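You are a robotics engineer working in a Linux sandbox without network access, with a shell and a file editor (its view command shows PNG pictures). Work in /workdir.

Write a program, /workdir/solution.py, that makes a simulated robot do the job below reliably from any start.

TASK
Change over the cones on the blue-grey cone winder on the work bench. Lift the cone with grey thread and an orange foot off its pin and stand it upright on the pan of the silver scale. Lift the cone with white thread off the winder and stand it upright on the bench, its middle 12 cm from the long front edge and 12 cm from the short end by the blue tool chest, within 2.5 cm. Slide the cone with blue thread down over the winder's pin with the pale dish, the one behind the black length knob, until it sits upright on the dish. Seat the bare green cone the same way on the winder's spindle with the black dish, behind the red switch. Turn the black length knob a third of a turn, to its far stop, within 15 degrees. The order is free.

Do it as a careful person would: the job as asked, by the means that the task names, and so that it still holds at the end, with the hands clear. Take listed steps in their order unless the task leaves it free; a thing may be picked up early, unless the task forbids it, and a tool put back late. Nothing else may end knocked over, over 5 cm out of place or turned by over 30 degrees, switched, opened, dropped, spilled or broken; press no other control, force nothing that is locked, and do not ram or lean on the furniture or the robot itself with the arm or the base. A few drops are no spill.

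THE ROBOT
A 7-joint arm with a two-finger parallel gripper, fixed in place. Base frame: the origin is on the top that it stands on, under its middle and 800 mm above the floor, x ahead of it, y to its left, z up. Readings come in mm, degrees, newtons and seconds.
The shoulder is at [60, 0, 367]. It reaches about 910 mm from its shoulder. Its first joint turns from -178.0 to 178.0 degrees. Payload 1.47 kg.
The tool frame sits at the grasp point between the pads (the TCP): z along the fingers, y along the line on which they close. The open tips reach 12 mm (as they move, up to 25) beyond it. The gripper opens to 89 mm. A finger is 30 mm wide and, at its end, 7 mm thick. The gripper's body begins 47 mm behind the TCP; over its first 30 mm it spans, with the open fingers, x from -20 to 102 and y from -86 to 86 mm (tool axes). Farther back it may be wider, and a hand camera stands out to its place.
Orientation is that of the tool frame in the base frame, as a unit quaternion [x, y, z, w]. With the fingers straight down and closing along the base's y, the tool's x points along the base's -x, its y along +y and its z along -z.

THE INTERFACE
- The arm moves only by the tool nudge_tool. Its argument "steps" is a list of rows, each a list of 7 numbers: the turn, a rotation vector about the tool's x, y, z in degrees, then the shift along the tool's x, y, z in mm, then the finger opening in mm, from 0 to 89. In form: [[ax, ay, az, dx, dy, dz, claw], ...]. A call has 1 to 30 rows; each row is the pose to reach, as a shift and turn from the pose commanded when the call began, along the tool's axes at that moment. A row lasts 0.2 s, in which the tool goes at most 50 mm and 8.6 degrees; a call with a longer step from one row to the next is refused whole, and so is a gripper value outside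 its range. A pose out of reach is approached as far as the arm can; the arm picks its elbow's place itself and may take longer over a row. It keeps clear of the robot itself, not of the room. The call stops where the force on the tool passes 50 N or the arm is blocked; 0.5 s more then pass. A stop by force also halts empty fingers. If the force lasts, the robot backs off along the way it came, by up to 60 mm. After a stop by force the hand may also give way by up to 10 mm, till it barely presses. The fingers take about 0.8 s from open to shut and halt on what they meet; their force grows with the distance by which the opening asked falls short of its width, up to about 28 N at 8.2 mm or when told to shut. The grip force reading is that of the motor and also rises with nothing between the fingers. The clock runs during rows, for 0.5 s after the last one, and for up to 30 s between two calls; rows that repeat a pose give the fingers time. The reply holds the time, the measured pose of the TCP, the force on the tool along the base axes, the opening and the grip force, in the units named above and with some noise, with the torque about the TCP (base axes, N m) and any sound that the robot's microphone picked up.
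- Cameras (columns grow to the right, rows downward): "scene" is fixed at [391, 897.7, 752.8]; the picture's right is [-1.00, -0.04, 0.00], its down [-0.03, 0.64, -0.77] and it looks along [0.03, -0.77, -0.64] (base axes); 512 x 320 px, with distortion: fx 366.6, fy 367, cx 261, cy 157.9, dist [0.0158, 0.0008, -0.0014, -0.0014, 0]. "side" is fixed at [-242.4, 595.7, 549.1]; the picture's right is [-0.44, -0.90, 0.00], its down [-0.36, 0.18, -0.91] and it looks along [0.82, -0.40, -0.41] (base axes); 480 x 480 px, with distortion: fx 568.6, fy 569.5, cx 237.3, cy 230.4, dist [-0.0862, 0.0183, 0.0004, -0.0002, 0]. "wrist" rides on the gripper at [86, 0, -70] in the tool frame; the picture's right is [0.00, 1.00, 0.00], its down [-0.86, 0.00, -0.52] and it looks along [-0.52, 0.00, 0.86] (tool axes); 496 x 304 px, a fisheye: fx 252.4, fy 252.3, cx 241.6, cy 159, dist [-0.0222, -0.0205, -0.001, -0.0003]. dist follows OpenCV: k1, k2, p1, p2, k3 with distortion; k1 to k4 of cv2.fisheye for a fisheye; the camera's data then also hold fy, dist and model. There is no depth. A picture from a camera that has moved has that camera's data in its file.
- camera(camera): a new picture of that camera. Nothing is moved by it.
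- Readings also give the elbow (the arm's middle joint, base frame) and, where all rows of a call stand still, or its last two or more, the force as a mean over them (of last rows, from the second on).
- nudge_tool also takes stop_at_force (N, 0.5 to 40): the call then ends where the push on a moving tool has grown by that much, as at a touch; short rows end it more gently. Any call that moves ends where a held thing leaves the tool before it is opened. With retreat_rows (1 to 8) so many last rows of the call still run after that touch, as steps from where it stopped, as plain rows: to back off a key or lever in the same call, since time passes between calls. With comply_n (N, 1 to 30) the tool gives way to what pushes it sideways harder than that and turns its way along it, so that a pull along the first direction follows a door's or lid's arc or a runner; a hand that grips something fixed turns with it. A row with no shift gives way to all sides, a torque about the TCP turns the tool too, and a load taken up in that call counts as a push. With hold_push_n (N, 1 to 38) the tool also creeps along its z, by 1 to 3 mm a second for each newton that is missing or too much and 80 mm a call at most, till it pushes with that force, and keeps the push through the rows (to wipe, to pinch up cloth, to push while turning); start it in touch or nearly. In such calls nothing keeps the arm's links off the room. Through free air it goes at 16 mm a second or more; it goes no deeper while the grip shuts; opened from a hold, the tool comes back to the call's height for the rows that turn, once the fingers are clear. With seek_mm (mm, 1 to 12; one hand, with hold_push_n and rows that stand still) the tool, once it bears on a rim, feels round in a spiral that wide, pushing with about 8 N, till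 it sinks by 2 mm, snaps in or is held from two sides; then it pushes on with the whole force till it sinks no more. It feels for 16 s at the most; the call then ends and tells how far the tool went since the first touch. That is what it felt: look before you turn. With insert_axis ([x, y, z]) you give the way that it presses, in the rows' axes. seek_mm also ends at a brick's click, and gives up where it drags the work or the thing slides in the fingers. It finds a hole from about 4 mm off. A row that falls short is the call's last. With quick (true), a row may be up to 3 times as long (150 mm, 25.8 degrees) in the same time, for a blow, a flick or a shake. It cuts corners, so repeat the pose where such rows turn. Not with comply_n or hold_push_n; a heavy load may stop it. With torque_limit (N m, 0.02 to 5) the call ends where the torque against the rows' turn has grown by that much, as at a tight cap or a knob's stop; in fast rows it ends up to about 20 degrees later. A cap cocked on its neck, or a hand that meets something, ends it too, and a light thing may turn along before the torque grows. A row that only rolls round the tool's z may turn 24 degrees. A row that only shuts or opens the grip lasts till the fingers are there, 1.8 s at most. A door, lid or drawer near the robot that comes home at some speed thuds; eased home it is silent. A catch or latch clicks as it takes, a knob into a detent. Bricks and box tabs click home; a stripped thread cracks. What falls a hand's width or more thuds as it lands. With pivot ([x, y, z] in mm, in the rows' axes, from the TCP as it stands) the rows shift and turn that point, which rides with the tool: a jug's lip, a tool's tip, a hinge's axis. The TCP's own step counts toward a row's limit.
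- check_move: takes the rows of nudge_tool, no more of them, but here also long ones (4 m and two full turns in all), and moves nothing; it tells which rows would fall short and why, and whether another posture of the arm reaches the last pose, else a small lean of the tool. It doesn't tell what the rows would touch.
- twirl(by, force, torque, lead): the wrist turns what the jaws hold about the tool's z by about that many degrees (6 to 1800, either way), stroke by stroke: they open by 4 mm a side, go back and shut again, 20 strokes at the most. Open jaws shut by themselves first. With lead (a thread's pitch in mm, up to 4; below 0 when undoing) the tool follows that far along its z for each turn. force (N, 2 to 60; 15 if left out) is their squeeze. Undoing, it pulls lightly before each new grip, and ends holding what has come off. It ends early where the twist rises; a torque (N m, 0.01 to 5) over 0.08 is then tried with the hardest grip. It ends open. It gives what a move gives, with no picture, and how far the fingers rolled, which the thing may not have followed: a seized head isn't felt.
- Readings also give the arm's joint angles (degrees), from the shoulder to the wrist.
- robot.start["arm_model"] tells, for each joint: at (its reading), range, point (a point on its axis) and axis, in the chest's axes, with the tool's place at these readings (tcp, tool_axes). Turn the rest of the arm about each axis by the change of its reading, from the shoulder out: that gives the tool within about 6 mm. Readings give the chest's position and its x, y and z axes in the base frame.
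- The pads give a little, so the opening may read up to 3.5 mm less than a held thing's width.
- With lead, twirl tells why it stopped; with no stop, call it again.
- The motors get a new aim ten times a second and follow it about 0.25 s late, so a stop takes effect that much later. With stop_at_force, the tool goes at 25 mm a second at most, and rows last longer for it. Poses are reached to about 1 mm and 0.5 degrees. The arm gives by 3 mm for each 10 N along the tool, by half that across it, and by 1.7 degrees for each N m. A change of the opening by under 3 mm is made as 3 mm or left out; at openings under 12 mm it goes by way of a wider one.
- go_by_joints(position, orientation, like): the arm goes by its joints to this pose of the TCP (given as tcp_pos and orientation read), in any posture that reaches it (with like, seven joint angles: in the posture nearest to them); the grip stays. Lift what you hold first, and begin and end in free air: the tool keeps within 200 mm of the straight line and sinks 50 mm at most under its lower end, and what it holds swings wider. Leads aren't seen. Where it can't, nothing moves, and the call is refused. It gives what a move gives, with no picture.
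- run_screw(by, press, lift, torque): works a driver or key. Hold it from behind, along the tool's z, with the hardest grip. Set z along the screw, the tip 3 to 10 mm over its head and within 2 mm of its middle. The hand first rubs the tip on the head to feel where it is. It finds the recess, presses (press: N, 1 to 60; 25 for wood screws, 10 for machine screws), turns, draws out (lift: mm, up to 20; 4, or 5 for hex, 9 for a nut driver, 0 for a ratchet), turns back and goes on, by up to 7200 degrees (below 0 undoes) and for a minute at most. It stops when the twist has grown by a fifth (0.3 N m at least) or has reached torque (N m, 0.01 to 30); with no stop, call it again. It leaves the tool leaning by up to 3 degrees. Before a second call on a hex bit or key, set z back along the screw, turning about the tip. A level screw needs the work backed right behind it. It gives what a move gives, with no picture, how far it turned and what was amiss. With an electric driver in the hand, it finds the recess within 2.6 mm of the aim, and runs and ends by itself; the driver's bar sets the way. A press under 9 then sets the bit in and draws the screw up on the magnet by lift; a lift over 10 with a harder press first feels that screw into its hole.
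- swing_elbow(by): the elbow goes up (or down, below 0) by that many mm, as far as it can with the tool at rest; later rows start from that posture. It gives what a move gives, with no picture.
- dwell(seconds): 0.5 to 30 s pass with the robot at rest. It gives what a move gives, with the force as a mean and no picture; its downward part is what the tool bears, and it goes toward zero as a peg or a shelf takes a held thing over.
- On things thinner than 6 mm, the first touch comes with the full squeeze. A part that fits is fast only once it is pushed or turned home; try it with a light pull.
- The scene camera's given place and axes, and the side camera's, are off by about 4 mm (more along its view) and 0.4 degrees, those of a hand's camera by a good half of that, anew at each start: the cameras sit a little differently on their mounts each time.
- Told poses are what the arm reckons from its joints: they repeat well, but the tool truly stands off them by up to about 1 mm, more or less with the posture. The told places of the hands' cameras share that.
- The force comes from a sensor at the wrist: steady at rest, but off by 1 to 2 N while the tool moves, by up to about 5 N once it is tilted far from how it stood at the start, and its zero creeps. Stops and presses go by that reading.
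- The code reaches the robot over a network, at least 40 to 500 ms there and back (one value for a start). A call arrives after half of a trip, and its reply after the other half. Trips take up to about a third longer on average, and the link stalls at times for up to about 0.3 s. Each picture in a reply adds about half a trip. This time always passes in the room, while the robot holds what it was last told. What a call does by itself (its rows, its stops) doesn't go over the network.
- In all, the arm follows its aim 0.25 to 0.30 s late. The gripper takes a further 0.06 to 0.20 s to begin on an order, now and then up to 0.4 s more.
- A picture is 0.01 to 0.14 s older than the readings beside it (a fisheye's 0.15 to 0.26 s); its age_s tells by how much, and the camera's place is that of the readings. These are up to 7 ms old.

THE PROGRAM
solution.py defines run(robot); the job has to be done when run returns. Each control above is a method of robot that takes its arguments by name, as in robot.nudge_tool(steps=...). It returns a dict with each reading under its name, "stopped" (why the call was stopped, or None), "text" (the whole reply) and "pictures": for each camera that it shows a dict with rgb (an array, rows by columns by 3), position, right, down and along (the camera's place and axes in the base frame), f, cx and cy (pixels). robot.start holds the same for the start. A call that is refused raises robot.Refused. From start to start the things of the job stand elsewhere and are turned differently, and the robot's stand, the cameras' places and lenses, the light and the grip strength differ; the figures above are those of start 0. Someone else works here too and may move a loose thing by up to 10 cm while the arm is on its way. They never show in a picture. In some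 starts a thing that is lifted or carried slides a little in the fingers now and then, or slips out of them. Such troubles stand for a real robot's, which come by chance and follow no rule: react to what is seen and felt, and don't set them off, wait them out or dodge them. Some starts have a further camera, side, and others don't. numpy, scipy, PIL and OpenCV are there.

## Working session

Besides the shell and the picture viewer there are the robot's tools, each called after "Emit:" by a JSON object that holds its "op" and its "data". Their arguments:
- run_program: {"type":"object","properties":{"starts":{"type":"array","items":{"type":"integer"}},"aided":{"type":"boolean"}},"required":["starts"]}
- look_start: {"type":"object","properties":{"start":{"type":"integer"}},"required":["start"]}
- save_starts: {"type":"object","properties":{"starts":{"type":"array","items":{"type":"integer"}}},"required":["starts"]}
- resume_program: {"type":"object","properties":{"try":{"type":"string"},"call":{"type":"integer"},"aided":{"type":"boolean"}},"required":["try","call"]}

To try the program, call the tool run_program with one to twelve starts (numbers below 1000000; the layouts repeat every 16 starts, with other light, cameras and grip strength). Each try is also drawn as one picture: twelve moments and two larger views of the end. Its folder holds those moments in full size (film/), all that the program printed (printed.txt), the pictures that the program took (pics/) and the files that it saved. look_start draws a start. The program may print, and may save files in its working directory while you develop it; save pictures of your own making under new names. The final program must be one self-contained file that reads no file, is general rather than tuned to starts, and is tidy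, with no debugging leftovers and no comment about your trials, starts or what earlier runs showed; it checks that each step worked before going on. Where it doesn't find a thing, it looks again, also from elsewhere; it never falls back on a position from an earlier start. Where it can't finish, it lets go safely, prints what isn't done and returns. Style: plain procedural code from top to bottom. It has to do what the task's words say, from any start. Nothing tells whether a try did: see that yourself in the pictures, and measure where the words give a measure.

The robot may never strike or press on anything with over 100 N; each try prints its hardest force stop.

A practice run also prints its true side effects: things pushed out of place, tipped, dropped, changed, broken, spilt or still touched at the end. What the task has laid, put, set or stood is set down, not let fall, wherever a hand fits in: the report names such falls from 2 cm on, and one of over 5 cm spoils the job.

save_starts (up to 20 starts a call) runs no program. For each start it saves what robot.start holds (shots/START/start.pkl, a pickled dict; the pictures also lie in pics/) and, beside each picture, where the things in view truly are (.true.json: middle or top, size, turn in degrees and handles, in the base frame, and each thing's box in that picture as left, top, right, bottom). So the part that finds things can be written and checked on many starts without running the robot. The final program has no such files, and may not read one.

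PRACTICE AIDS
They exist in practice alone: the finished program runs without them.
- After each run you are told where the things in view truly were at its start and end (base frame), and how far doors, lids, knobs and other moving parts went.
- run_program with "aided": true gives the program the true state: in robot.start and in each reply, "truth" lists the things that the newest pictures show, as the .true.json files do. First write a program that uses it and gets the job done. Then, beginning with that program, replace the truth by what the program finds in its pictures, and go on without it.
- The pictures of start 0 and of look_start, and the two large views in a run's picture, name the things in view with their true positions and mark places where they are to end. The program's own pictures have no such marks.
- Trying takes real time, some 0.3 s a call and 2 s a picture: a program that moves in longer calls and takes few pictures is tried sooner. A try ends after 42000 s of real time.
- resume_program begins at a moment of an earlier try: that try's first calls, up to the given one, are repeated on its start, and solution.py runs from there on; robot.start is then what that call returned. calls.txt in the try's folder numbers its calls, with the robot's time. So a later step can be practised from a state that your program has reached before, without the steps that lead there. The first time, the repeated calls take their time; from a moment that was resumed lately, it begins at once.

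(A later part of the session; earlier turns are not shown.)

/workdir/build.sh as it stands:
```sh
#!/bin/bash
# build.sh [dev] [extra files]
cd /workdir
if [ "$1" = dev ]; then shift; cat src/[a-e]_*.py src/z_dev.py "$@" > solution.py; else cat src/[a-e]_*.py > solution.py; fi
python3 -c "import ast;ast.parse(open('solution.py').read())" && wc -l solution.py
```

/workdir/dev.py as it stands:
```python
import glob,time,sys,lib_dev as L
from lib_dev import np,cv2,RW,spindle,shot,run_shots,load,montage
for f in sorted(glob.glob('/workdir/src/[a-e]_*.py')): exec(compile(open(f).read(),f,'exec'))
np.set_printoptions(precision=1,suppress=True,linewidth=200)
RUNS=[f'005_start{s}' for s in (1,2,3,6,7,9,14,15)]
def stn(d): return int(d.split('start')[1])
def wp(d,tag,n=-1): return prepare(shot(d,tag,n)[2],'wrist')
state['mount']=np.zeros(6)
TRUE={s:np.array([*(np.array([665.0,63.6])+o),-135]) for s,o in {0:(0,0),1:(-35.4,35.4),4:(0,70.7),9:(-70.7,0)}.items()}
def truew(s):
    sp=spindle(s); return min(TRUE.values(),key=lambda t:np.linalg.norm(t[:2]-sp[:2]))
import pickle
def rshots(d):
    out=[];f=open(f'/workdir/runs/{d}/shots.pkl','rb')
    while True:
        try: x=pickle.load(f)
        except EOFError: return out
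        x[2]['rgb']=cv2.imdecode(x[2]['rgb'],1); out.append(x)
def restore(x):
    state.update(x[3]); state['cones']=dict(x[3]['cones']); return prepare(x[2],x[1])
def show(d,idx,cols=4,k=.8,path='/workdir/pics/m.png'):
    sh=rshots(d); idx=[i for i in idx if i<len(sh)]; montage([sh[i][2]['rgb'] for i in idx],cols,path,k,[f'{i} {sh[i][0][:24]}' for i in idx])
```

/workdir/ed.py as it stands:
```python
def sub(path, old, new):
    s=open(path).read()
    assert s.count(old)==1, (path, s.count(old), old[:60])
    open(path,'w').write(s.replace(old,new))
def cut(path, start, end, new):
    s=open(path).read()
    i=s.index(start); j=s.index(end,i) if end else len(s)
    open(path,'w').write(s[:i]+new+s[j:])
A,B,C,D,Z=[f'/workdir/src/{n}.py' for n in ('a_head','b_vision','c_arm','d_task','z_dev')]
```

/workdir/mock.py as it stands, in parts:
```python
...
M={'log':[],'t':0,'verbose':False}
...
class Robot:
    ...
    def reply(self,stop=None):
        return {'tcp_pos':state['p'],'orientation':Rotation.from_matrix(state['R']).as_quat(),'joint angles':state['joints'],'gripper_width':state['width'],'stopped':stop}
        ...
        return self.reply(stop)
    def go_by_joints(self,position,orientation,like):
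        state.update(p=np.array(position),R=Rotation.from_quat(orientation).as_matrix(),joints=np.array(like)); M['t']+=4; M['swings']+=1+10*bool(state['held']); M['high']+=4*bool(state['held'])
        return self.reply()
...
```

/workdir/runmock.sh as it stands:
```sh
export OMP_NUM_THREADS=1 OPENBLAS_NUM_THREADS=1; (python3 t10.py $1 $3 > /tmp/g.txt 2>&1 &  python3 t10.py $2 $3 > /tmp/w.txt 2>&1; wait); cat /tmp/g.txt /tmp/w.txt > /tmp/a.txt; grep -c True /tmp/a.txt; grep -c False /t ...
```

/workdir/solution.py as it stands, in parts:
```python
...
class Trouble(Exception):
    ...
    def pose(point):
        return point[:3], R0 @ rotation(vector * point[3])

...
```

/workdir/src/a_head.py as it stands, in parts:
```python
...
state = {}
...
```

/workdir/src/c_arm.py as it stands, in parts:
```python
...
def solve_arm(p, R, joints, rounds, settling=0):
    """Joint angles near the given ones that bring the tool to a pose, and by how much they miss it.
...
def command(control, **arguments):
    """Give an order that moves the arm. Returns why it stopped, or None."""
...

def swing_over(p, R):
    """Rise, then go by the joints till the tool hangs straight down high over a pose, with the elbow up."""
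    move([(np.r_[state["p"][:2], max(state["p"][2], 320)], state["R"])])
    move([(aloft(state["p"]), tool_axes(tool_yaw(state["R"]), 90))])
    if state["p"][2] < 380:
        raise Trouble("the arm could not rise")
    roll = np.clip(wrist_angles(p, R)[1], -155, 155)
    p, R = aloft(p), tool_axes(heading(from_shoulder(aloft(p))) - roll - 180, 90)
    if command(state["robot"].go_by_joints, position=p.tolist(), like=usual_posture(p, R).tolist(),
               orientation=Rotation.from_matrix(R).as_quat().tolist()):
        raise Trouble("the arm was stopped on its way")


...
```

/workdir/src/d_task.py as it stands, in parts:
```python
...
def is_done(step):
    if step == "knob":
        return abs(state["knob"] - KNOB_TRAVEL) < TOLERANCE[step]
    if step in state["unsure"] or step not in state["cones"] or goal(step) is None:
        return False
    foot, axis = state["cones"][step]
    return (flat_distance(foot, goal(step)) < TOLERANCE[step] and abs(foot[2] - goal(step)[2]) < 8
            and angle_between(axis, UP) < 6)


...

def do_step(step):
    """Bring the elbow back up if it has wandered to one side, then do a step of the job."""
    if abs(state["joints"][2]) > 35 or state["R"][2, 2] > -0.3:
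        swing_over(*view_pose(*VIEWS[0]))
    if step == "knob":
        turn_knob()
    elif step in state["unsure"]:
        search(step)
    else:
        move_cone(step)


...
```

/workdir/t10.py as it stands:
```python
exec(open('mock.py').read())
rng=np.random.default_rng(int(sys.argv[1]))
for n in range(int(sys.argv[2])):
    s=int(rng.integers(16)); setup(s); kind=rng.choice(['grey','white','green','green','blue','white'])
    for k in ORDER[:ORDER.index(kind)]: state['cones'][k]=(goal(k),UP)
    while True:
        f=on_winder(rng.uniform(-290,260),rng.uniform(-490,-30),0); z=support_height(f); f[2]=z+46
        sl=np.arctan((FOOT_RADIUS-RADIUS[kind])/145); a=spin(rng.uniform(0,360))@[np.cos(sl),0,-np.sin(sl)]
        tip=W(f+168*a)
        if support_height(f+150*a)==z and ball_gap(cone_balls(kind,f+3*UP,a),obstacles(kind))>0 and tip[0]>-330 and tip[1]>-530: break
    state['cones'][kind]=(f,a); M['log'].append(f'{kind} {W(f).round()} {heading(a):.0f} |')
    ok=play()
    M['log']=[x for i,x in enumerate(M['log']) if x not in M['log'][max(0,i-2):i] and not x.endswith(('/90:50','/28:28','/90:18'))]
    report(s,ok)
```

```bash
cd /workdir && python3 - <<'E'
exec(open('/workdir/ed.py').read())
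sub(C,'''def swing_over(p, R):
    """Rise, then go by the joints till the tool hangs straight down high over a pose, with the elbow up."""
''','''def raise_elbow():
    """Bring the elbow back up if it has wandered to one side."""
    if abs(state["joints"][2]) > 25:
        command(state["robot"].swing_elbow, by=150)


def swing_over(p, R):
    """Rise, then go by the joints till the tool hangs straight down high over a pose."""
    raise_elbow()
''')
sub(C,'if state["p"][2] < 380:','if state["p"][2] < 310:')
cut(D,'def do_step','    if step == "knob":\n        turn_knob','''def do_step(step):
    raise_elbow()
''')
s=open('mock.py').read()
s=s.replace("    def go_by_joints","""    def swing_elbow(self,by):
        state['joints']=solve_arm(state['p'],state['R'],state['joints'],40,24)[0]; M['t']+=2
        return self.reply()
    def go_by_joints""")
open('mock.py','w').write(s)
E
bash runmock.sh 1 2 25; ./build.sh dev
```

```text
48
2
 1 7 True t 135 high 10.4 gap 6 arm 5 bend 22 swings 1 green [ 47. -68. 121.] 14 | blue green -165/87:1 168/2:50 green knob
 4 Trouble: there is no room to take the white cone.
 1 Trouble: the fingers missed the length knob.
 6 Trouble: there is no room to take the white cone.
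 1 11 False t 53 high 2.0 gap 27 arm 44 bend 35 swings 0 white [ -91. -140.  121.] 10 | green white knob white
10 Trouble: there is no room to take the green cone.
 1 14 False t 29 high 0.0 gap 50 arm 66 bend 60 swings 0 green [-127.  -64.  121.] -78 | green knob
 1 Trouble: the arm was stopped on its way.
 1 15 True t 106 high 9.8 gap 16 arm 5 bend -4 swings 1 blue [-184. -238.   46.] 104 | blue -74/74:0 5/81:50 short 13 at [-262.6 -329.    70.7] q [ 47.2  85.7  -5.8  24.8   0.9  55.2 -59.3] -179/2:50 short
 1 8 True t 207 high 28.1 gap 26 arm 44 bend 23 swings 22 grey [-177. -371.   46.] 168 | green grey 165/75:14 16/90:44 14/3:18 short 7 at [-172.3 -491.8  159.8] q [ 59.8  85.6  -4.1   4.    1.5 105.   74. 
 1 5 True t 174 high 14.7 gap 25 arm 44 bend -8 swings 1 white [-170.  -58.  121.] -138 | white 42/75:23 -166/5:36 short 7 at [-168.1 -467.2   97.6] q [131.  116.  -72.9 108.5  11.5   3.2 109.8] white 13/3
 4 Trouble: there is no room for the hand at the blue cone's place.
 1 3 True t 151 high 19.7 gap 12 arm 44 bend 3 swings 12 green [ -88. -378.   46.] 20 | blue -26/28:12 -20/28:26 green -163/75:9 168/2:40 green knob
1541 solution.py
```

Emit:
{"op": "run_program", "data": {"starts": [0,7,5,8,10,11,12,13,4,14,1,2], "aided": true}}

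```text
start 0: the program ran to its end; ended at 216 s after 144 calls; force stops 0; side effects: none; picture: runs/007_start0/film.png
truly, at the start (base frame, mm): wound bobbin cone middle [665.0, 64.0, 169.0], turned -135.0 degrees; bench scale pan top [331.0, 122.0, 18.0], turned -135.0 degrees; thread cone middle [785.0, 184.0, 163.0], turned -135.0 degrees; work bench top top [156.0, -14.0, 0.0], turned -135.0 degrees; thread cone middle [480.0, 385.0, 84.0], turned -57.0 degrees; winder supply pin top [785.0, 184.0, 79.0], turned -135.0 degrees; empty cone middle [298.0, 375.0, 84.0], turned 54.0 degrees; winder spindle seat top [665.0, 64.0, 85.0], turned -135.0 degrees; winder length dial middle [711.0, 279.0, 88.0], turned to 0.0 degrees (shut 0.0, open 120.0)
truly, at the end (base frame, mm): wound bobbin cone middle [334.0, 123.0, 102.0], turned -126.0 degrees; bench scale pan top [331.0, 122.0, 18.0], turned -135.0 degrees; thread cone middle [524.0, 512.0, 84.0], turned -124.0 degrees; work bench top top [156.0, -14.0, 0.0], turned -135.0 degrees; thread cone middle [783.0, 186.0, 163.0], turned -97.0 degrees; winder supply pin top [785.0, 184.0, 79.0], turned -135.0 degrees; empty cone middle [666.0, 64.0, 169.0], turned 0.0 degrees; winder spindle seat top [665.0, 64.0, 85.0], turned -135.0 degrees; winder length dial middle [711.0, 279.0, 88.0], turned to 120.0 degrees (shut 0.0, open 120.0); winder switch middle [562.0, 131.0, 88.0], turned to 0.0 degrees (shut 0.0, open 60.0); bench scale middle [318.0, 134.0, 9.0], turned -135.0 degrees
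truly, parts that move: winder length dial turns from 0 (shut) to 120 (open) degrees: 0 at the start, 0 to 120 on the way, 120 at the end; winder switch turns from 0 (shut) to 60 (open) degrees: 0 at the start, 0 to 0 on the way, 0 at the end; gauge plunger slides from 0 (shut) to 50 (open) mm: 49.8 at the start, 49.8 to 49.8 on the way, 49.8 at the end; thickness gauge needle turns from -5 (shut) to 305 (open) degrees: 298.8 at the start, 298.8 to 298.8 on the way, 298.8 at the end; bench scale tare button slides from 0 (shut) to 2 (open) mm: -0 at the start, -0 to -0 on the way, -0 at the end; winder spindle turns from 0 (shut) to 360 (open) degrees: 0 at the start, -0.3 to 0 on the way, -0.3 at the end; bench power switch turns from 0 (shut) to 90 (open) degrees: 90 at the start, 90 to 90 on the way, 90 at the end
Trouble: the blue cone slipped out of the fingers.
The cones are changed over and the length knob is at its stop.

start 7: the program ran to its end; ended at 227 s after 139 calls; force stops 0; side effects: none; picture: runs/007_start7/film.png
truly, at the start (base frame, mm): wound bobbin cone middle [629.0, 99.0, 169.0], turned -135.0 degrees; bench scale pan top [296.0, 157.0, 18.0], turned -135.0 degrees; thread cone middle [727.0, 170.0, 162.0], turned 43.0 degrees; work bench top top [120.0, 21.0, 0.0], turned -135.0 degrees; thread cone middle [467.0, 382.0, 84.0], turned -135.0 degrees; winder supply pin top [750.0, 219.0, 79.0], turned -135.0 degrees; empty cone middle [348.0, 331.0, 84.0], turned -151.0 degrees; winder spindle seat top [629.0, 99.0, 85.0], turned -135.0 degrees; winder length dial middle [675.0, 315.0, 88.0], turned to 0.0 degrees (shut 0.0, open 120.0); winder switch middle [527.0, 166.0, 88.0], turned to 0.0 degrees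 (shut 0.0, open 60.0); winder spindle middle [629.0, 99.0, 98.0], turned to 0.0 degrees (shut 0.0, open 360.0)
truly, at the end (base frame, mm): wound bobbin cone middle [296.0, 154.0, 102.0], turned -113.0 degrees; bench scale pan top [296.0, 157.0, 18.0], turned -135.0 degrees; thread cone middle [487.0, 538.0, 84.0], turned 96.0 degrees; work bench top top [120.0, 21.0, 0.0], turned -135.0 degrees; thread cone middle [751.0, 216.0, 163.0], turned -133.0 degrees; winder supply pin top [750.0, 219.0, 79.0], turned -135.0 degrees; empty cone middle [629.0, 98.0, 169.0], turned 174.0 degrees; winder spindle seat top [629.0, 99.0, 85.0], turned -135.0 degrees; winder length dial middle [675.0, 315.0, 88.0], turned to 120.0 degrees (shut 0.0, open 120.0); winder switch middle [527.0, 166.0, 88.0], turned to 0.0 degrees (shut 0.0, open 60.0); bench scale middle [283.0, 170.0, 9.0], turned -135.0 degrees
truly, parts that move: winder length dial turns from 0 (shut) to 120 (open) degrees: 0 at the start, 0 to 120 on the way, 120 at the end; winder switch turns from 0 (shut) to 60 (open) degrees: 0 at the start, 0 to 0 on the way, 0 at the end; winder spindle turns from 0 (shut) to 360 (open) degrees: 0 at the start, -1.4 to 0 on the way, -1.4 at the end; gauge plunger slides from 0 (shut) to 50 (open) mm: 49.8 at the start, 49.8 to 49.8 on the way, 49.8 at the end; thickness gauge needle turns from -5 (shut) to 305 (open) degrees: 298.8 at the start, 298.8 to 298.8 on the way, 298.8 at the end; bench scale tare button slides from 0 (shut) to 2 (open) mm: -0 at the start, -0 to -0 on the way, -0 at the end; bench power switch turns from 0 (shut) to 90 (open) degrees: 90 at the start, 90 to 90 on the way, 90 at the end
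Trouble: the blue cone slipped out of the fingers.
The cones are changed over and the length knob is at its stop.

start 5: the program ran to its end; ended at 241 s after 141 calls; force stops 0; side effects: none; picture: runs/007_start5/film.png
truly, at the start (base frame, mm): wound bobbin cone middle [665.0, 64.0, 169.0], turned -135.0 degrees; bench scale pan top [331.0, 122.0, 18.0], turned -135.0 degrees; thread cone middle [785.0, 184.0, 163.0], turned -135.0 degrees; work bench top top [156.0, -14.0, 0.0], turned -135.0 degrees; thread cone middle [502.0, 347.0, 84.0], turned -135.0 degrees; winder supply pin top [785.0, 184.0, 79.0], turned -135.0 degrees; empty cone middle [363.0, 317.0, 84.0], turned 44.0 degrees; winder spindle seat top [665.0, 64.0, 85.0], turned -135.0 degrees; winder length dial middle [711.0, 279.0, 88.0], turned to 0.0 degrees (shut 0.0, open 120.0); winder switch middle [562.0, 131.0, 88.0], turned to 0.0 degrees (shut 0.0, open 60.0); bench scale middle [318.0, 134.0, 9.0], turned -135.0 degrees
truly, at the end (base frame, mm): wound bobbin cone middle [330.0, 120.0, 102.0], turned -123.0 degrees; bench scale pan top [331.0, 122.0, 18.0], turned -135.0 degrees; thread cone middle [522.0, 506.0, 84.0], turned -97.0 degrees; work bench top top [156.0, -14.0, 0.0], turned -135.0 degrees; thread cone middle [783.0, 183.0, 163.0], turned -159.0 degrees; winder supply pin top [785.0, 184.0, 79.0], turned -135.0 degrees; empty cone middle [665.0, 62.0, 169.0], turned 3.0 degrees; winder spindle seat top [665.0, 64.0, 85.0], turned -135.0 degrees; winder length dial middle [711.0, 279.0, 88.0], turned to 120.0 degrees (shut 0.0, open 120.0); winder switch middle [562.0, 131.0, 88.0], turned to 0.0 degrees (shut 0.0, open 60.0); bench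 scale middle [318.0, 134.0, 9.0], turned -135.0 degrees
truly, parts that move: winder length dial turns from 0 (shut) to 120 (open) degrees: 0 at the start, 0 to 120 on the way, 120 at the end; winder switch turns from 0 (shut) to 60 (open) degrees: 0 at the start, 0 to 0 on the way, 0 at the end; gauge plunger slides from 0 (shut) to 50 (open) mm: 49.8 at the start, 49.8 to 49.8 on the way, 49.8 at the end; thickness gauge needle turns from -5 (shut) to 305 (open) degrees: 298.8 at the start, 298.8 to 298.8 on the way, 298.8 at the end; bench scale tare button slides from 0 (shut) to 2 (open) mm: -0 at the start, -0 to -0 on the way, -0 at the end; winder spindle turns from 0 (shut) to 360 (open) degrees: 0 at the start, -1.4 to 0 on the way, -0.6 at the end; bench power switch turns from 0 (shut) to 90 (open) degrees: 90 at the start, 90 to 90 on the way, 90 at the end
Trouble: the white cone has slid in the fingers.
The cones are changed over and the length knob is at its stop.

start 8: the program ran to its end; ended at 257 s after 127 calls; force stops 0; side effects: none; picture: runs/007_start8/film.png
truly, at the start (base frame, mm): wound bobbin cone middle [629.0, 99.0, 169.0], turned -135.0 degrees; bench scale pan top [296.0, 157.0, 18.0], turned -135.0 degrees; thread cone middle [749.0, 219.0, 163.0], turned -135.0 degrees; work bench top top [120.0, 21.0, 0.0], turned -135.0 degrees; thread cone middle [411.0, 436.0, 84.0], turned 119.0 degrees; winder supply pin top [749.0, 219.0, 79.0], turned -135.0 degrees; empty cone middle [304.0, 375.0, 84.0], turned -135.0 degrees; winder spindle seat top [629.0, 99.0, 85.0], turned -135.0 degrees; winder length dial middle [675.0, 315.0, 88.0], turned to 0.0 degrees (shut 0.0, open 120.0); gauge plunger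 middle [290.0, -78.0, 183.0], slid to 49.8 (shut 0.0, open 50.0); winder switch middle [527.0, 166.0, 88.0], turned to 0.0 degrees (shut 0.0, open 60.0); winder spindle middle [629.0, 99.0, 98.0], turned to 0.0 degrees (shut 0.0, open 360.0); bench scale middle [283.0, 170.0, 9.0], turned -135.0 degrees; bench scale tare button middle [183.0, 192.0, 19.0], slid to -0.0 (shut 0.0, open 2.0)
truly, at the end (base frame, mm): wound bobbin cone middle [298.0, 156.0, 102.0], turned -113.0 degrees; bench scale pan top [296.0, 157.0, 18.0], turned -135.0 degrees; thread cone middle [487.0, 544.0, 84.0], turned -140.0 degrees; work bench top top [120.0, 21.0, 0.0], turned -135.0 degrees; thread cone middle [751.0, 221.0, 163.0], turned 92.0 degrees; winder supply pin top [749.0, 219.0, 79.0], turned -135.0 degrees; empty cone middle [631.0, 100.0, 169.0], turned 175.0 degrees; winder spindle seat top [629.0, 99.0, 85.0], turned -135.0 degrees; winder length dial middle [675.0, 315.0, 88.0], turned to 120.0 degrees (shut 0.0, open 120.0); winder switch middle [527.0, 166.0, 88.0], turned to 0.0 degrees (shut 0.0, open 60.0); bench scale middle [283.0, 170.0, 9.0], turned -135.0 degrees
truly, parts that move: winder length dial turns from 0 (shut) to 120 (open) degrees: 0 at the start, 0 to 120 on the way, 120 at the end; gauge plunger slides from 0 (shut) to 50 (open) mm: 49.8 at the start, 49.8 to 49.8 on the way, 49.8 at the end; winder switch turns from 0 (shut) to 60 (open) degrees: 0 at the start, 0 to 0 on the way, 0 at the end; winder spindle turns from 0 (shut) to 360 (open) degrees: 0 at the start, 0 to 0.2 on the way, 0.2 at the end; bench scale tare button slides from 0 (shut) to 2 (open) mm: -0 at the start, -0 to -0 on the way, -0 at the end; thickness gauge needle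 turns from -5 (shut) to 305 (open) degrees: 298.8 at the start, 298.8 to 298.8 on the way, 298.8 at the end; bench power switch turns from 0 (shut) to 90 (open) degrees: 90 at the start, 90 to 90 on the way, 90 at the end
The cones are changed over and the length knob is at its stop.

start 10: the program ran to its end; ended at 212 s after 126 calls; force stops 0; side effects: none; picture: runs/007_start10/film.png
truly, at the start (base frame, mm): wound bobbin cone middle [665.0, 64.0, 169.0], turned -135.0 degrees; bench scale pan top [331.0, 122.0, 18.0], turned -135.0 degrees; thread cone middle [785.0, 184.0, 163.0], turned -135.0 degrees; work bench top top [156.0, -14.0, 0.0], turned -135.0 degrees; thread cone middle [473.0, 384.0, 84.0], turned -131.0 degrees; winder supply pin top [785.0, 184.0, 79.0], turned -135.0 degrees; empty cone middle [351.0, 339.0, 84.0], turned 47.0 degrees; winder spindle seat top [665.0, 64.0, 85.0], turned -135.0 degrees; winder length dial middle [711.0, 279.0, 88.0], turned to 0.0 degrees (shut 0.0, open 120.0); winder switch middle [562.0, 131.0, 88.0], turned to 0.0 degrees (shut 0.0, open 60.0); bench scale middle [318.0, 134.0, 9.0], turned -135.0 degrees
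truly, at the end (base frame, mm): wound bobbin cone middle [332.0, 119.0, 102.0], turned -117.0 degrees; bench scale pan top [331.0, 122.0, 18.0], turned -135.0 degrees; thread cone middle [521.0, 505.0, 84.0], turned -125.0 degrees; work bench top top [156.0, -14.0, 0.0], turned -135.0 degrees; thread cone middle [785.0, 182.0, 163.0], turned -156.0 degrees; winder supply pin top [785.0, 184.0, 79.0], turned -135.0 degrees; empty cone middle [665.0, 63.0, 169.0], turned 2.0 degrees; winder spindle seat top [665.0, 64.0, 85.0], turned -135.0 degrees; winder length dial middle [711.0, 279.0, 88.0], turned to 120.0 degrees (shut 0.0, open 120.0); winder switch middle [562.0, 131.0, 88.0], turned to 0.0 degrees (shut 0.0, open 60.0); bench scale middle [318.0, 134.0, 9.0], turned -135.0 degrees
truly, parts that move: winder length dial turns from 0 (shut) to 120 (open) degrees: 0 at the start, 0 to 120 on the way, 120 at the end; winder switch turns from 0 (shut) to 60 (open) degrees: 0 at the start, 0 to 0 on the way, 0 at the end; gauge plunger slides from 0 (shut) to 50 (open) mm: 49.8 at the start, 49.8 to 49.8 on the way, 49.8 at the end; thickness gauge needle turns from -5 (shut) to 305 (open) degrees: 298.8 at the start, 298.8 to 298.8 on the way, 298.8 at the end; bench scale tare button slides from 0 (shut) to 2 (open) mm: -0 at the start, -0 to -0 on the way, -0 at the end; winder spindle turns from 0 (shut) to 360 (open) degrees: 0 at the start, -0.5 to 0.6 on the way, 0 at the end; bench power switch turns from 0 (shut) to 90 (open) degrees: 90 at the start, 90 to 90 on the way, 90 at the end
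The cones are changed over and the length knob is at its stop.

start 11: the program ran to its end; ended at 210 s after 123 calls; force stops 0; side effects: none; picture: runs/007_start11/film.png
truly, at the start (base frame, mm): wound bobbin cone middle [665.0, 134.0, 169.0], turned -135.0 degrees; bench scale pan top [331.0, 192.0, 18.0], turned -135.0 degrees; thread cone middle [785.0, 255.0, 163.0], turned -135.0 degrees; work bench top top [156.0, 57.0, 0.0], turned -135.0 degrees; thread cone middle [490.0, 436.0, 84.0], turned -101.0 degrees; winder supply pin top [785.0, 255.0, 79.0], turned -135.0 degrees; empty cone middle [317.0, 426.0, 84.0], turned 137.0 degrees; winder spindle seat top [665.0, 134.0, 85.0], turned -135.0 degrees; winder length dial middle [711.0, 350.0, 88.0], turned to 0.0 degrees (shut 0.0, open 120.0); gauge plunger middle [325.0, -42.0, 183.0], slid to 49.8 (shut 0.0, open 50.0); bench power switch middle [580.0, -240.0, 144.0], turned to 90.0 degrees (shut 0.0, open 90.0); winder plug middle [635.0, -140.0, 70.0], turned -135.0 degrees; rubber stamp middle [389.0, -262.0, 39.0], turned -45.0 degrees; winder spindle middle [665.0, 134.0, 98.0], turned to 0.0 degrees (shut 0.0, open 360.0); printer lid middle [341.0, -369.0, 97.0], turned to -0.0 degrees (shut 0.0, open 105.0); cone winder cord middle [645.0, -42.0, 9.0]
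truly, at the end (base frame, mm): wound bobbin cone middle [333.0, 191.0, 102.0], turned -113.0 degrees; bench scale pan top [331.0, 192.0, 18.0], turned -135.0 degrees; thread cone middle [524.0, 576.0, 84.0], turned -101.0 degrees; work bench top top [156.0, 57.0, 0.0], turned -135.0 degrees; thread cone middle [785.0, 253.0, 163.0], turned -129.0 degrees; winder supply pin top [785.0, 255.0, 79.0], turned -135.0 degrees; empty cone middle [666.0, 135.0, 169.0], turned 90.0 degrees; winder spindle seat top [665.0, 134.0, 85.0], turned -135.0 degrees; winder length dial middle [711.0, 350.0, 88.0], turned to 120.0 degrees (shut 0.0, open 120.0); winder switch middle [562.0, 202.0, 88.0], turned to 0.0 degrees (shut 0.0, open 60.0); bench scale middle [318.0, 205.0, 9.0], turned -135.0 degrees
truly, parts that move: winder length dial turns from 0 (shut) to 120 (open) degrees: 0 at the start, 0 to 120 on the way, 120 at the end; gauge plunger slides from 0 (shut) to 50 (open) mm: 49.8 at the start, 49.8 to 49.8 on the way, 49.8 at the end; bench power switch turns from 0 (shut) to 90 (open) degrees: 90 at the start, 90 to 90 on the way, 90 at the end; winder spindle turns from 0 (shut) to 360 (open) degrees: 0 at the start, -0.4 to 0 on the way, -0.2 at the end; printer lid turns from 0 (shut) to 105 (open) degrees: -0 at the start, -0 to -0 on the way, -0 at the end; winder switch turns from 0 (shut) to 60 (open) degrees: 0 at the start, 0 to 0 on the way, 0 at the end; thickness gauge needle turns from -5 (shut) to 305 (open) degrees: 298.8 at the start, 298.8 to 298.8 on the way, 298.8 at the end; bench scale tare button slides from 0 (shut) to 2 (open) mm: -0 at the start, -0 to -0 on the way, -0 at the end
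The cones are changed over and the length knob is at its stop.

start 12: the program ran to its end; ended at 202 s after 127 calls; force stops 0; side effects: none; picture: runs/007_start12/film.png
truly, at the start (base frame, mm): wound bobbin cone middle [594.0, 64.0, 169.0], turned -135.0 degrees; bench scale pan top [260.0, 122.0, 18.0], turned -135.0 degrees; thread cone middle [714.0, 184.0, 163.0], turned -135.0 degrees; work bench top top [85.0, -14.0, 0.0], turned -135.0 degrees; thread cone middle [458.0, 334.0, 84.0], turned -130.0 degrees; winder supply pin top [714.0, 184.0, 79.0], turned -135.0 degrees; empty cone middle [286.0, 319.0, 84.0], turned 141.0 degrees; winder spindle seat top [594.0, 64.0, 85.0], turned -135.0 degrees; winder length dial middle [640.0, 279.0, 88.0], turned to 0.0 degrees (shut 0.0, open 120.0); gauge plunger middle [255.0, -113.0, 183.0], slid to 49.8 (shut 0.0, open 50.0); bench power switch middle [509.0, -311.0, 144.0], turned to 90.0 degrees (shut 0.0, open 90.0); winder plug middle [564.0, -211.0, 70.0], turned -135.0 degrees; winder spindle middle [594.0, 64.0, 98.0], turned to 0.0 degrees (shut 0.0, open 360.0); cone winder cord middle [574.0, -112.0, 9.0]; rubber stamp middle [318.0, -332.0, 39.0], turned -45.0 degrees; winder switch middle [491.0, 131.0, 88.0], turned to 0.0 degrees (shut 0.0, open 60.0)
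truly, at the end (base frame, mm): wound bobbin cone middle [262.0, 120.0, 102.0], turned -111.0 degrees; bench scale pan top [260.0, 122.0, 18.0], turned -135.0 degrees; thread cone middle [453.0, 506.0, 84.0], turned -100.0 degrees; work bench top top [85.0, -14.0, 0.0], turned -135.0 degrees; thread cone middle [714.0, 183.0, 163.0], turned -152.0 degrees; winder supply pin top [714.0, 184.0, 79.0], turned -135.0 degrees; empty cone middle [595.0, 63.0, 169.0], turned 94.0 degrees; winder spindle seat top [594.0, 64.0, 85.0], turned -135.0 degrees; winder length dial middle [640.0, 279.0, 88.0], turned to 120.0 degrees (shut 0.0, open 120.0); winder switch middle [491.0, 131.0, 88.0], turned to 0.0 degrees (shut 0.0, open 60.0); bench scale middle [247.0, 134.0, 9.0], turned -135.0 degrees
truly, parts that move: winder length dial turns from 0 (shut) to 120 (open) degrees: 0 at the start, 0 to 120 on the way, 120 at the end; gauge plunger slides from 0 (shut) to 50 (open) mm: 49.8 at the start, 49.8 to 49.8 on the way, 49.8 at the end; bench power switch turns from 0 (shut) to 90 (open) degrees: 90 at the start, 90 to 90 on the way, 90 at the end; winder spindle turns from 0 (shut) to 360 (open) degrees: 0 at the start, -0.3 to 0.2 on the way, -0.3 at the end; winder switch turns from 0 (shut) to 60 (open) degrees: 0 at the start, 0 to 0 on the way, 0 at the end; thickness gauge needle turns from -5 (shut) to 305 (open) degrees: 298.8 at the start, 298.8 to 298.8 on the way, 298.8 at the end; bench scale tare button slides from 0 (shut) to 2 (open) mm: -0 at the start, -0 to -0 on the way, -0 at the end
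The cones are changed over and the length knob is at its stop.

start 13: the program ran to its end; ended at 178 s after 122 calls; force stops 0; side effects: none; picture: runs/007_start13/film.png
truly, at the start (base frame, mm): wound bobbin cone middle [629.0, 99.0, 169.0], turned -135.0 degrees; bench scale pan top [296.0, 157.0, 18.0], turned -135.0 degrees; thread cone middle [749.0, 219.0, 163.0], turned -135.0 degrees; work bench top top [120.0, 21.0, 0.0], turned -135.0 degrees; thread cone middle [467.0, 382.0, 84.0], turned -135.0 degrees; winder supply pin top [749.0, 219.0, 79.0], turned -135.0 degrees; empty cone middle [331.0, 351.0, 84.0], turned 33.0 degrees; winder spindle seat top [629.0, 99.0, 85.0], turned -135.0 degrees; winder length dial middle [675.0, 315.0, 88.0], turned to 0.0 degrees (shut 0.0, open 120.0); winder switch middle [527.0, 166.0, 88.0], turned to 0.0 degrees (shut 0.0, open 60.0); bench scale middle [283.0, 170.0, 9.0], turned -135.0 degrees; gauge plunger middle [290.0, -78.0, 183.0], slid to 49.8 (shut 0.0, open 50.0); winder spindle middle [629.0, 99.0, 98.0], turned to 0.0 degrees (shut 0.0, open 360.0); bench scale tare button middle [183.0, 192.0, 19.0], slid to -0.0 (shut 0.0, open 2.0)
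truly, at the end (base frame, mm): wound bobbin cone middle [298.0, 155.0, 102.0], turned -112.0 degrees; bench scale pan top [296.0, 157.0, 18.0], turned -135.0 degrees; thread cone middle [488.0, 543.0, 84.0], turned -101.0 degrees; work bench top top [120.0, 21.0, 0.0], turned -135.0 degrees; thread cone middle [751.0, 219.0, 163.0], turned -160.0 degrees; winder supply pin top [749.0, 219.0, 79.0], turned -135.0 degrees; empty cone middle [630.0, 98.0, 169.0], turned -9.0 degrees; winder spindle seat top [629.0, 99.0, 85.0], turned -135.0 degrees; winder length dial middle [675.0, 315.0, 88.0], turned to 120.0 degrees (shut 0.0, open 120.0); winder switch middle [527.0, 166.0, 88.0], turned to 0.0 degrees (shut 0.0, open 60.0); bench scale middle [283.0, 170.0, 9.0], turned -135.0 degrees
truly, parts that move: winder length dial turns from 0 (shut) to 120 (open) degrees: 0 at the start, 0 to 120 on the way, 120 at the end; winder switch turns from 0 (shut) to 60 (open) degrees: 0 at the start, 0 to 0 on the way, 0 at the end; gauge plunger slides from 0 (shut) to 50 (open) mm: 49.8 at the start, 49.8 to 49.8 on the way, 49.8 at the end; winder spindle turns from 0 (shut) to 360 (open) degrees: 0 at the start, -0.5 to 0.3 on the way, -0.4 at the end; bench scale tare button slides from 0 (shut) to 2 (open) mm: -0 at the start, -0 to -0 on the way, -0 at the end; thickness gauge needle turns from -5 (shut) to 305 (open) degrees: 298.8 at the start, 298.8 to 298.8 on the way, 298.8 at the end; bench power switch turns from 0 (shut) to 90 (open) degrees: 90 at the start, 90 to 90 on the way, 90 at the end
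The cones are changed over and the length knob is at its stop.

start 4: the program ran to its end; ended at 178 s after 120 calls; force stops 0; side effects: none; picture: runs/007_start4/film.png
truly, at the start (base frame, mm): wound bobbin cone middle [665.0, 134.0, 169.0], turned -135.0 degrees; bench scale pan top [331.0, 192.0, 18.0], turned -135.0 degrees; thread cone middle [731.0, 228.0, 162.0], turned 136.0 degrees; work bench top top [156.0, 57.0, 0.0], turned -135.0 degrees; thread cone middle [502.0, 417.0, 84.0], turned -135.0 degrees; winder supply pin top [785.0, 255.0, 79.0], turned -135.0 degrees; empty cone middle [339.0, 410.0, 84.0], turned -135.0 degrees; winder spindle seat top [665.0, 134.0, 85.0], turned -135.0 degrees; winder length dial middle [711.0, 350.0, 88.0], turned to 0.0 degrees (shut 0.0, open 120.0); gauge plunger middle [325.0, -42.0, 183.0], slid to 49.8 (shut 0.0, open 50.0); winder switch middle [562.0, 202.0, 88.0], turned to 0.0 degrees (shut 0.0, open 60.0); bench scale middle [318.0, 205.0, 9.0], turned -135.0 degrees
truly, at the end (base frame, mm): wound bobbin cone middle [331.0, 188.0, 102.0], turned -116.0 degrees; bench scale pan top [331.0, 192.0, 18.0], turned -135.0 degrees; thread cone middle [524.0, 579.0, 84.0], turned 167.0 degrees; work bench top top [156.0, 57.0, 0.0], turned -135.0 degrees; thread cone middle [786.0, 254.0, 163.0], turned -177.0 degrees; winder supply pin top [785.0, 255.0, 79.0], turned -135.0 degrees; empty cone middle [665.0, 135.0, 169.0], turned 177.0 degrees; winder spindle seat top [665.0, 134.0, 85.0], turned -135.0 degrees; winder length dial middle [711.0, 350.0, 88.0], turned to 120.0 degrees (shut 0.0, open 120.0); winder switch middle [562.0, 202.0, 88.0], turned to 0.0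 degrees (shut 0.0, open 60.0); bench scale middle [318.0, 205.0, 9.0], turned -135.0 degrees
truly, parts that move: winder length dial turns from 0 (shut) to 120 (open) degrees: 0 at the start, 0 to 120 on the way, 120 at the end; gauge plunger slides from 0 (shut) to 50 (open) mm: 49.8 at the start, 49.8 to 49.8 on the way, 49.8 at the end; winder switch turns from 0 (shut) to 60 (open) degrees: 0 at the start, 0 to 0 on the way, 0 at the end; thickness gauge needle turns from -5 (shut) to 305 (open) degrees: 298.8 at the start, 298.8 to 298.8 on the way, 298.8 at the end; bench scale tare button slides from 0 (shut) to 2 (open) mm: -0 at the start, -0 to -0 on the way, -0 at the end; winder spindle turns from 0 (shut) to 360 (open) degrees: 0 at the start, -0.4 to 0 on the way, -0.1 at the end; bench power switch turns from 0 (shut) to 90 (open) degrees: 90 at the start, 90 to 90 on the way, 90 at the end
The cones are changed over and the length knob is at its stop.

start 14: the program ran to its end; ended at 233 s after 135 calls; force stops 0; side effects: none; picture: runs/007_start14/film.png
truly, at the start (base frame, mm): wound bobbin cone middle [629.0, 99.0, 169.0], turned -135.0 degrees; bench scale pan top [296.0, 157.0, 18.0], turned -135.0 degrees; thread cone middle [728.0, 168.0, 162.0], turned 151.0 degrees; work bench top top [120.0, 21.0, 0.0], turned -135.0 degrees; thread cone middle [467.0, 382.0, 84.0], turned -135.0 degrees; winder supply pin top [749.0, 219.0, 79.0], turned -135.0 degrees; empty cone middle [310.0, 405.0, 84.0], turned -173.0 degrees; winder spindle seat top [629.0, 99.0, 85.0], turned -135.0 degrees; winder length dial middle [675.0, 315.0, 88.0], turned to 0.0 degrees (shut 0.0, open 120.0)
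truly, at the end (base frame, mm): wound bobbin cone middle [296.0, 157.0, 102.0], turned -112.0 degrees; bench scale pan top [296.0, 157.0, 18.0], turned -135.0 degrees; thread cone middle [489.0, 544.0, 84.0], turned -147.0 degrees; work bench top top [120.0, 21.0, 0.0], turned -135.0 degrees; thread cone middle [750.0, 220.0, 163.0], turned -160.0 degrees; winder supply pin top [749.0, 219.0, 79.0], turned -135.0 degrees; empty cone middle [630.0, 100.0, 169.0], turned 136.0 degrees; winder spindle seat top [629.0, 99.0, 85.0], turned -135.0 degrees; winder length dial middle [675.0, 315.0, 88.0], turned to 120.0 degrees (shut 0.0, open 120.0); winder switch middle [527.0, 166.0, 88.0], turned to 0.0 degrees (shut 0.0, open 60.0); bench scale middle [283.0, 170.0, 9.0], turned -135.0 degrees
truly, parts that move: winder length dial turns from 0 (shut) to 120 (open) degrees: 0 at the start, 0 to 120 on the way, 120 at the end; winder switch turns from 0 (shut) to 60 (open) degrees: 0 at the start, 0 to 0 on the way, 0 at the end; gauge plunger slides from 0 (shut) to 50 (open) mm: 49.8 at the start, 49.8 to 49.8 on the way, 49.8 at the end; thickness gauge needle turns from -5 (shut) to 305 (open) degrees: 298.8 at the start, 298.8 to 298.8 on the way, 298.8 at the end; bench scale tare button slides from 0 (shut) to 2 (open) mm: -0 at the start, -0 to -0 on the way, -0 at the end; winder spindle turns from 0 (shut) to 360 (open) degrees: 0 at the start, -0.4 to 0 on the way, -0.4 at the end; bench power switch turns from 0 (shut) to 90 (open) degrees: 90 at the start, 90 to 90 on the way, 90 at the end
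Trouble: the arm was stopped on its way.
The cones are changed over and the length knob is at its stop.

start 1: the program ran to its end; ended at 219 s after 125 calls; force stops 0; side effects: none; picture: runs/007_start1/film.png
truly, at the start (base frame, mm): wound bobbin cone middle [629.0, 99.0, 169.0], turned -135.0 degrees; bench scale pan top [296.0, 157.0, 18.0], turned -135.0 degrees; thread cone middle [749.0, 219.0, 163.0], turned -135.0 degrees; work bench top top [120.0, 21.0, 0.0], turned -135.0 degrees; thread cone middle [457.0, 409.0, 84.0], turned 50.0 degrees; winder supply pin top [749.0, 219.0, 79.0], turned -135.0 degrees; empty cone middle [304.0, 375.0, 84.0], turned -135.0 degrees; winder spindle seat top [629.0, 99.0, 85.0], turned -135.0 degrees; winder length dial middle [675.0, 315.0, 88.0], turned to 0.0 degrees (shut 0.0, open 120.0); gauge plunger middle [290.0, -78.0, 183.0], slid to 49.8 (shut 0.0, open 50.0); bench power switch middle [545.0, -276.0, 144.0], turned to 90.0 degrees (shut 0.0, open 90.0); winder switch middle [527.0, 166.0, 88.0], turned to 0.0 degrees (shut 0.0, open 60.0); winder spindle middle [629.0, 99.0, 98.0], turned to 0.0 degrees (shut 0.0, open 360.0); winder plug middle [600.0, -175.0, 70.0], turned -135.0 degrees
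truly, at the end (base frame, mm): wound bobbin cone middle [298.0, 158.0, 102.0], turned -115.0 degrees; bench scale pan top [296.0, 157.0, 18.0], turned -135.0 degrees; thread cone middle [488.0, 545.0, 84.0], turned -110.0 degrees; work bench top top [120.0, 21.0, 0.0], turned -135.0 degrees; thread cone middle [748.0, 221.0, 163.0], turned 22.0 degrees; winder supply pin top [749.0, 219.0, 79.0], turned -135.0 degrees; empty cone middle [630.0, 100.0, 169.0], turned 174.0 degrees; winder spindle seat top [629.0, 99.0, 85.0], turned -135.0 degrees; winder length dial middle [675.0, 315.0, 88.0], turned to 120.0 degrees (shut 0.0, open 120.0); winder switch middle [527.0, 166.0, 88.0], turned to 0.0 degrees (shut 0.0, open 60.0); bench scale middle [283.0, 170.0, 9.0], turned -135.0 degrees
truly, parts that move: winder length dial turns from 0 (shut) to 120 (open) degrees: 0 at the start, 0 to 120 on the way, 120 at the end; gauge plunger slides from 0 (shut) to 50 (open) mm: 49.8 at the start, 49.8 to 49.8 on the way, 49.8 at the end; bench power switch turns from 0 (shut) to 90 (open) degrees: 90 at the start, 90 to 90 on the way, 90 at the end; winder switch turns from 0 (shut) to 60 (open) degrees: 0 at the start, 0 to 0 on the way, 0 at the end; winder spindle turns from 0 (shut) to 360 (open) degrees: 0 at the start, -0.9 to 0.1 on the way, 0 at the end; thickness gauge needle turns from -5 (shut) to 305 (open) degrees: 298.8 at the start, 298.8 to 298.8 on the way, 298.8 at the end; bench scale tare button slides from 0 (shut) to 2 (open) mm: -0 at the start, -0 to -0 on the way, -0 at the end
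The cones are changed over and the length knob is at its stop.

start 2: the program ran to its end; ended at 220 s after 126 calls; force stops 0; side effects: none; picture: runs/007_start2/film.png
truly, at the start (base frame, mm): wound bobbin cone middle [629.0, 99.0, 169.0], turned -135.0 degrees; bench scale pan top [296.0, 157.0, 18.0], turned -135.0 degrees; thread cone middle [749.0, 219.0, 163.0], turned -135.0 degrees; work bench top top [120.0, 21.0, 0.0], turned -135.0 degrees; thread cone middle [435.0, 426.0, 84.0], turned -52.0 degrees; winder supply pin top [749.0, 219.0, 79.0], turned -135.0 degrees; empty cone middle [304.0, 375.0, 84.0], turned -135.0 degrees; winder spindle seat top [629.0, 99.0, 85.0], turned -135.0 degrees; winder length dial middle [675.0, 315.0, 88.0], turned to 0.0 degrees (shut 0.0, open 120.0); winder switch middle [527.0, 166.0, 88.0], turned to 0.0 degrees (shut 0.0, open 60.0); gauge plunger middle [290.0, -78.0, 183.0], slid to 49.8 (shut 0.0, open 50.0)
truly, at the end (base frame, mm): wound bobbin cone middle [298.0, 155.0, 102.0], turned -112.0 degrees; bench scale pan top [296.0, 157.0, 18.0], turned -135.0 degrees; thread cone middle [487.0, 542.0, 84.0], turned -135.0 degrees; work bench top top [120.0, 21.0, 0.0], turned -135.0 degrees; thread cone middle [749.0, 217.0, 163.0], turned -79.0 degrees; winder supply pin top [749.0, 219.0, 79.0], turned -135.0 degrees; empty cone middle [629.0, 98.0, 169.0], turned 175.0 degrees; winder spindle seat top [629.0, 99.0, 85.0], turned -135.0 degrees; winder length dial middle [675.0, 315.0, 88.0], turned to 120.0 degrees (shut 0.0, open 120.0); winder switch middle [527.0, 166.0, 88.0], turned to 0.0 degrees (shut 0.0, open 60.0); bench scale middle [283.0, 170.0,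 9.0], turned -135.0 degrees
truly, parts that move: winder length dial turns from 0 (shut) to 120 (open) degrees: 0 at the start, 0 to 120 on the way, 120 at the end; winder switch turns from 0 (shut) to 60 (open) degrees: 0 at the start, 0 to 0 on the way, 0 at the end; gauge plunger slides from 0 (shut) to 50 (open) mm: 49.8 at the start, 49.8 to 49.8 on the way, 49.8 at the end; thickness gauge needle turns from -5 (shut) to 305 (open) degrees: 298.8 at the start, 298.8 to 298.8 on the way, 298.8 at the end; bench scale tare button slides from 0 (shut) to 2 (open) mm: -0 at the start, -0 to -0 on the way, -0 at the end; winder spindle turns from 0 (shut) to 360 (open) degrees: 0 at the start, -0.3 to 0 on the way, -0.2 at the end; bench power switch turns from 0 (shut) to 90 (open) degrees: 90 at the start, 90 to 90 on the way, 90 at the end
The cones are changed over and the length knob is at its stop.
```

```bash
cd /workdir && ls && ls runs | tail -30 && grep TROUBLE runs/007_*/log.txt | head -40; cat lg.sh; cat build.sh
```

```text
build.sh
core0.py
dev.py
ed.py
ex1.py
ex2.py
ex3.py
lg.sh
lib_dev.py
mock.py
pics
plan0.py
runmock.sh
runs
shots
solution.py
src
src_006
start0
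t1.py
t10.py
t11.py
t2.py
t3.py
t4.py
t5.py
t6.py
t7.py
t8.py
t9.py
002_start7
003_start7
004_start0
004_start4
005_start1
005_start14
005_start15
005_start2
005_start3
005_start6
005_start7
005_start9
006_start0
006_start7
007_start0
007_start1
007_start10
007_start11
007_start12
007_start13
007_start14
007_start2
007_start4
007_start5
007_start7
007_start8
runs/007_start0/log.txt:132.8 TROUBLE the blue cone slipped out of the fingers
runs/007_start14/log.txt: 72.4 TROUBLE the arm was stopped on its way
runs/007_start5/log.txt: 72.3 TROUBLE the white cone has slid in the fingers
runs/007_start7/log.txt:137.4 TROUBLE the blue cone slipped out of the fingers
#!/bin/bash
# lg.sh run from_t to_t
awk -v a=$2 -v b=$3 '$1>=a && $1<=b' /workdir/runs/$1/log.txt | sed -e 's/<<module>//; s/<move_cone//; s/  */ /g; s/\[ /[/g; s/ \]/]/g' | grep -v " look [0-9]* \(look_at\|measure_held\)" | cut -c1-190
#!/bin/bash
# build.sh [dev] [extra files]
cd /workdir
if [ "$1" = dev ]; then shift; cat src/[a-e]_*.py src/z_dev.py "$@" > solution.py; else cat src/[a-e]_*.py > solution.py; fi
python3 -c "import ast;ast.parse(open('solution.py').read())" && wc -l solution.py
```

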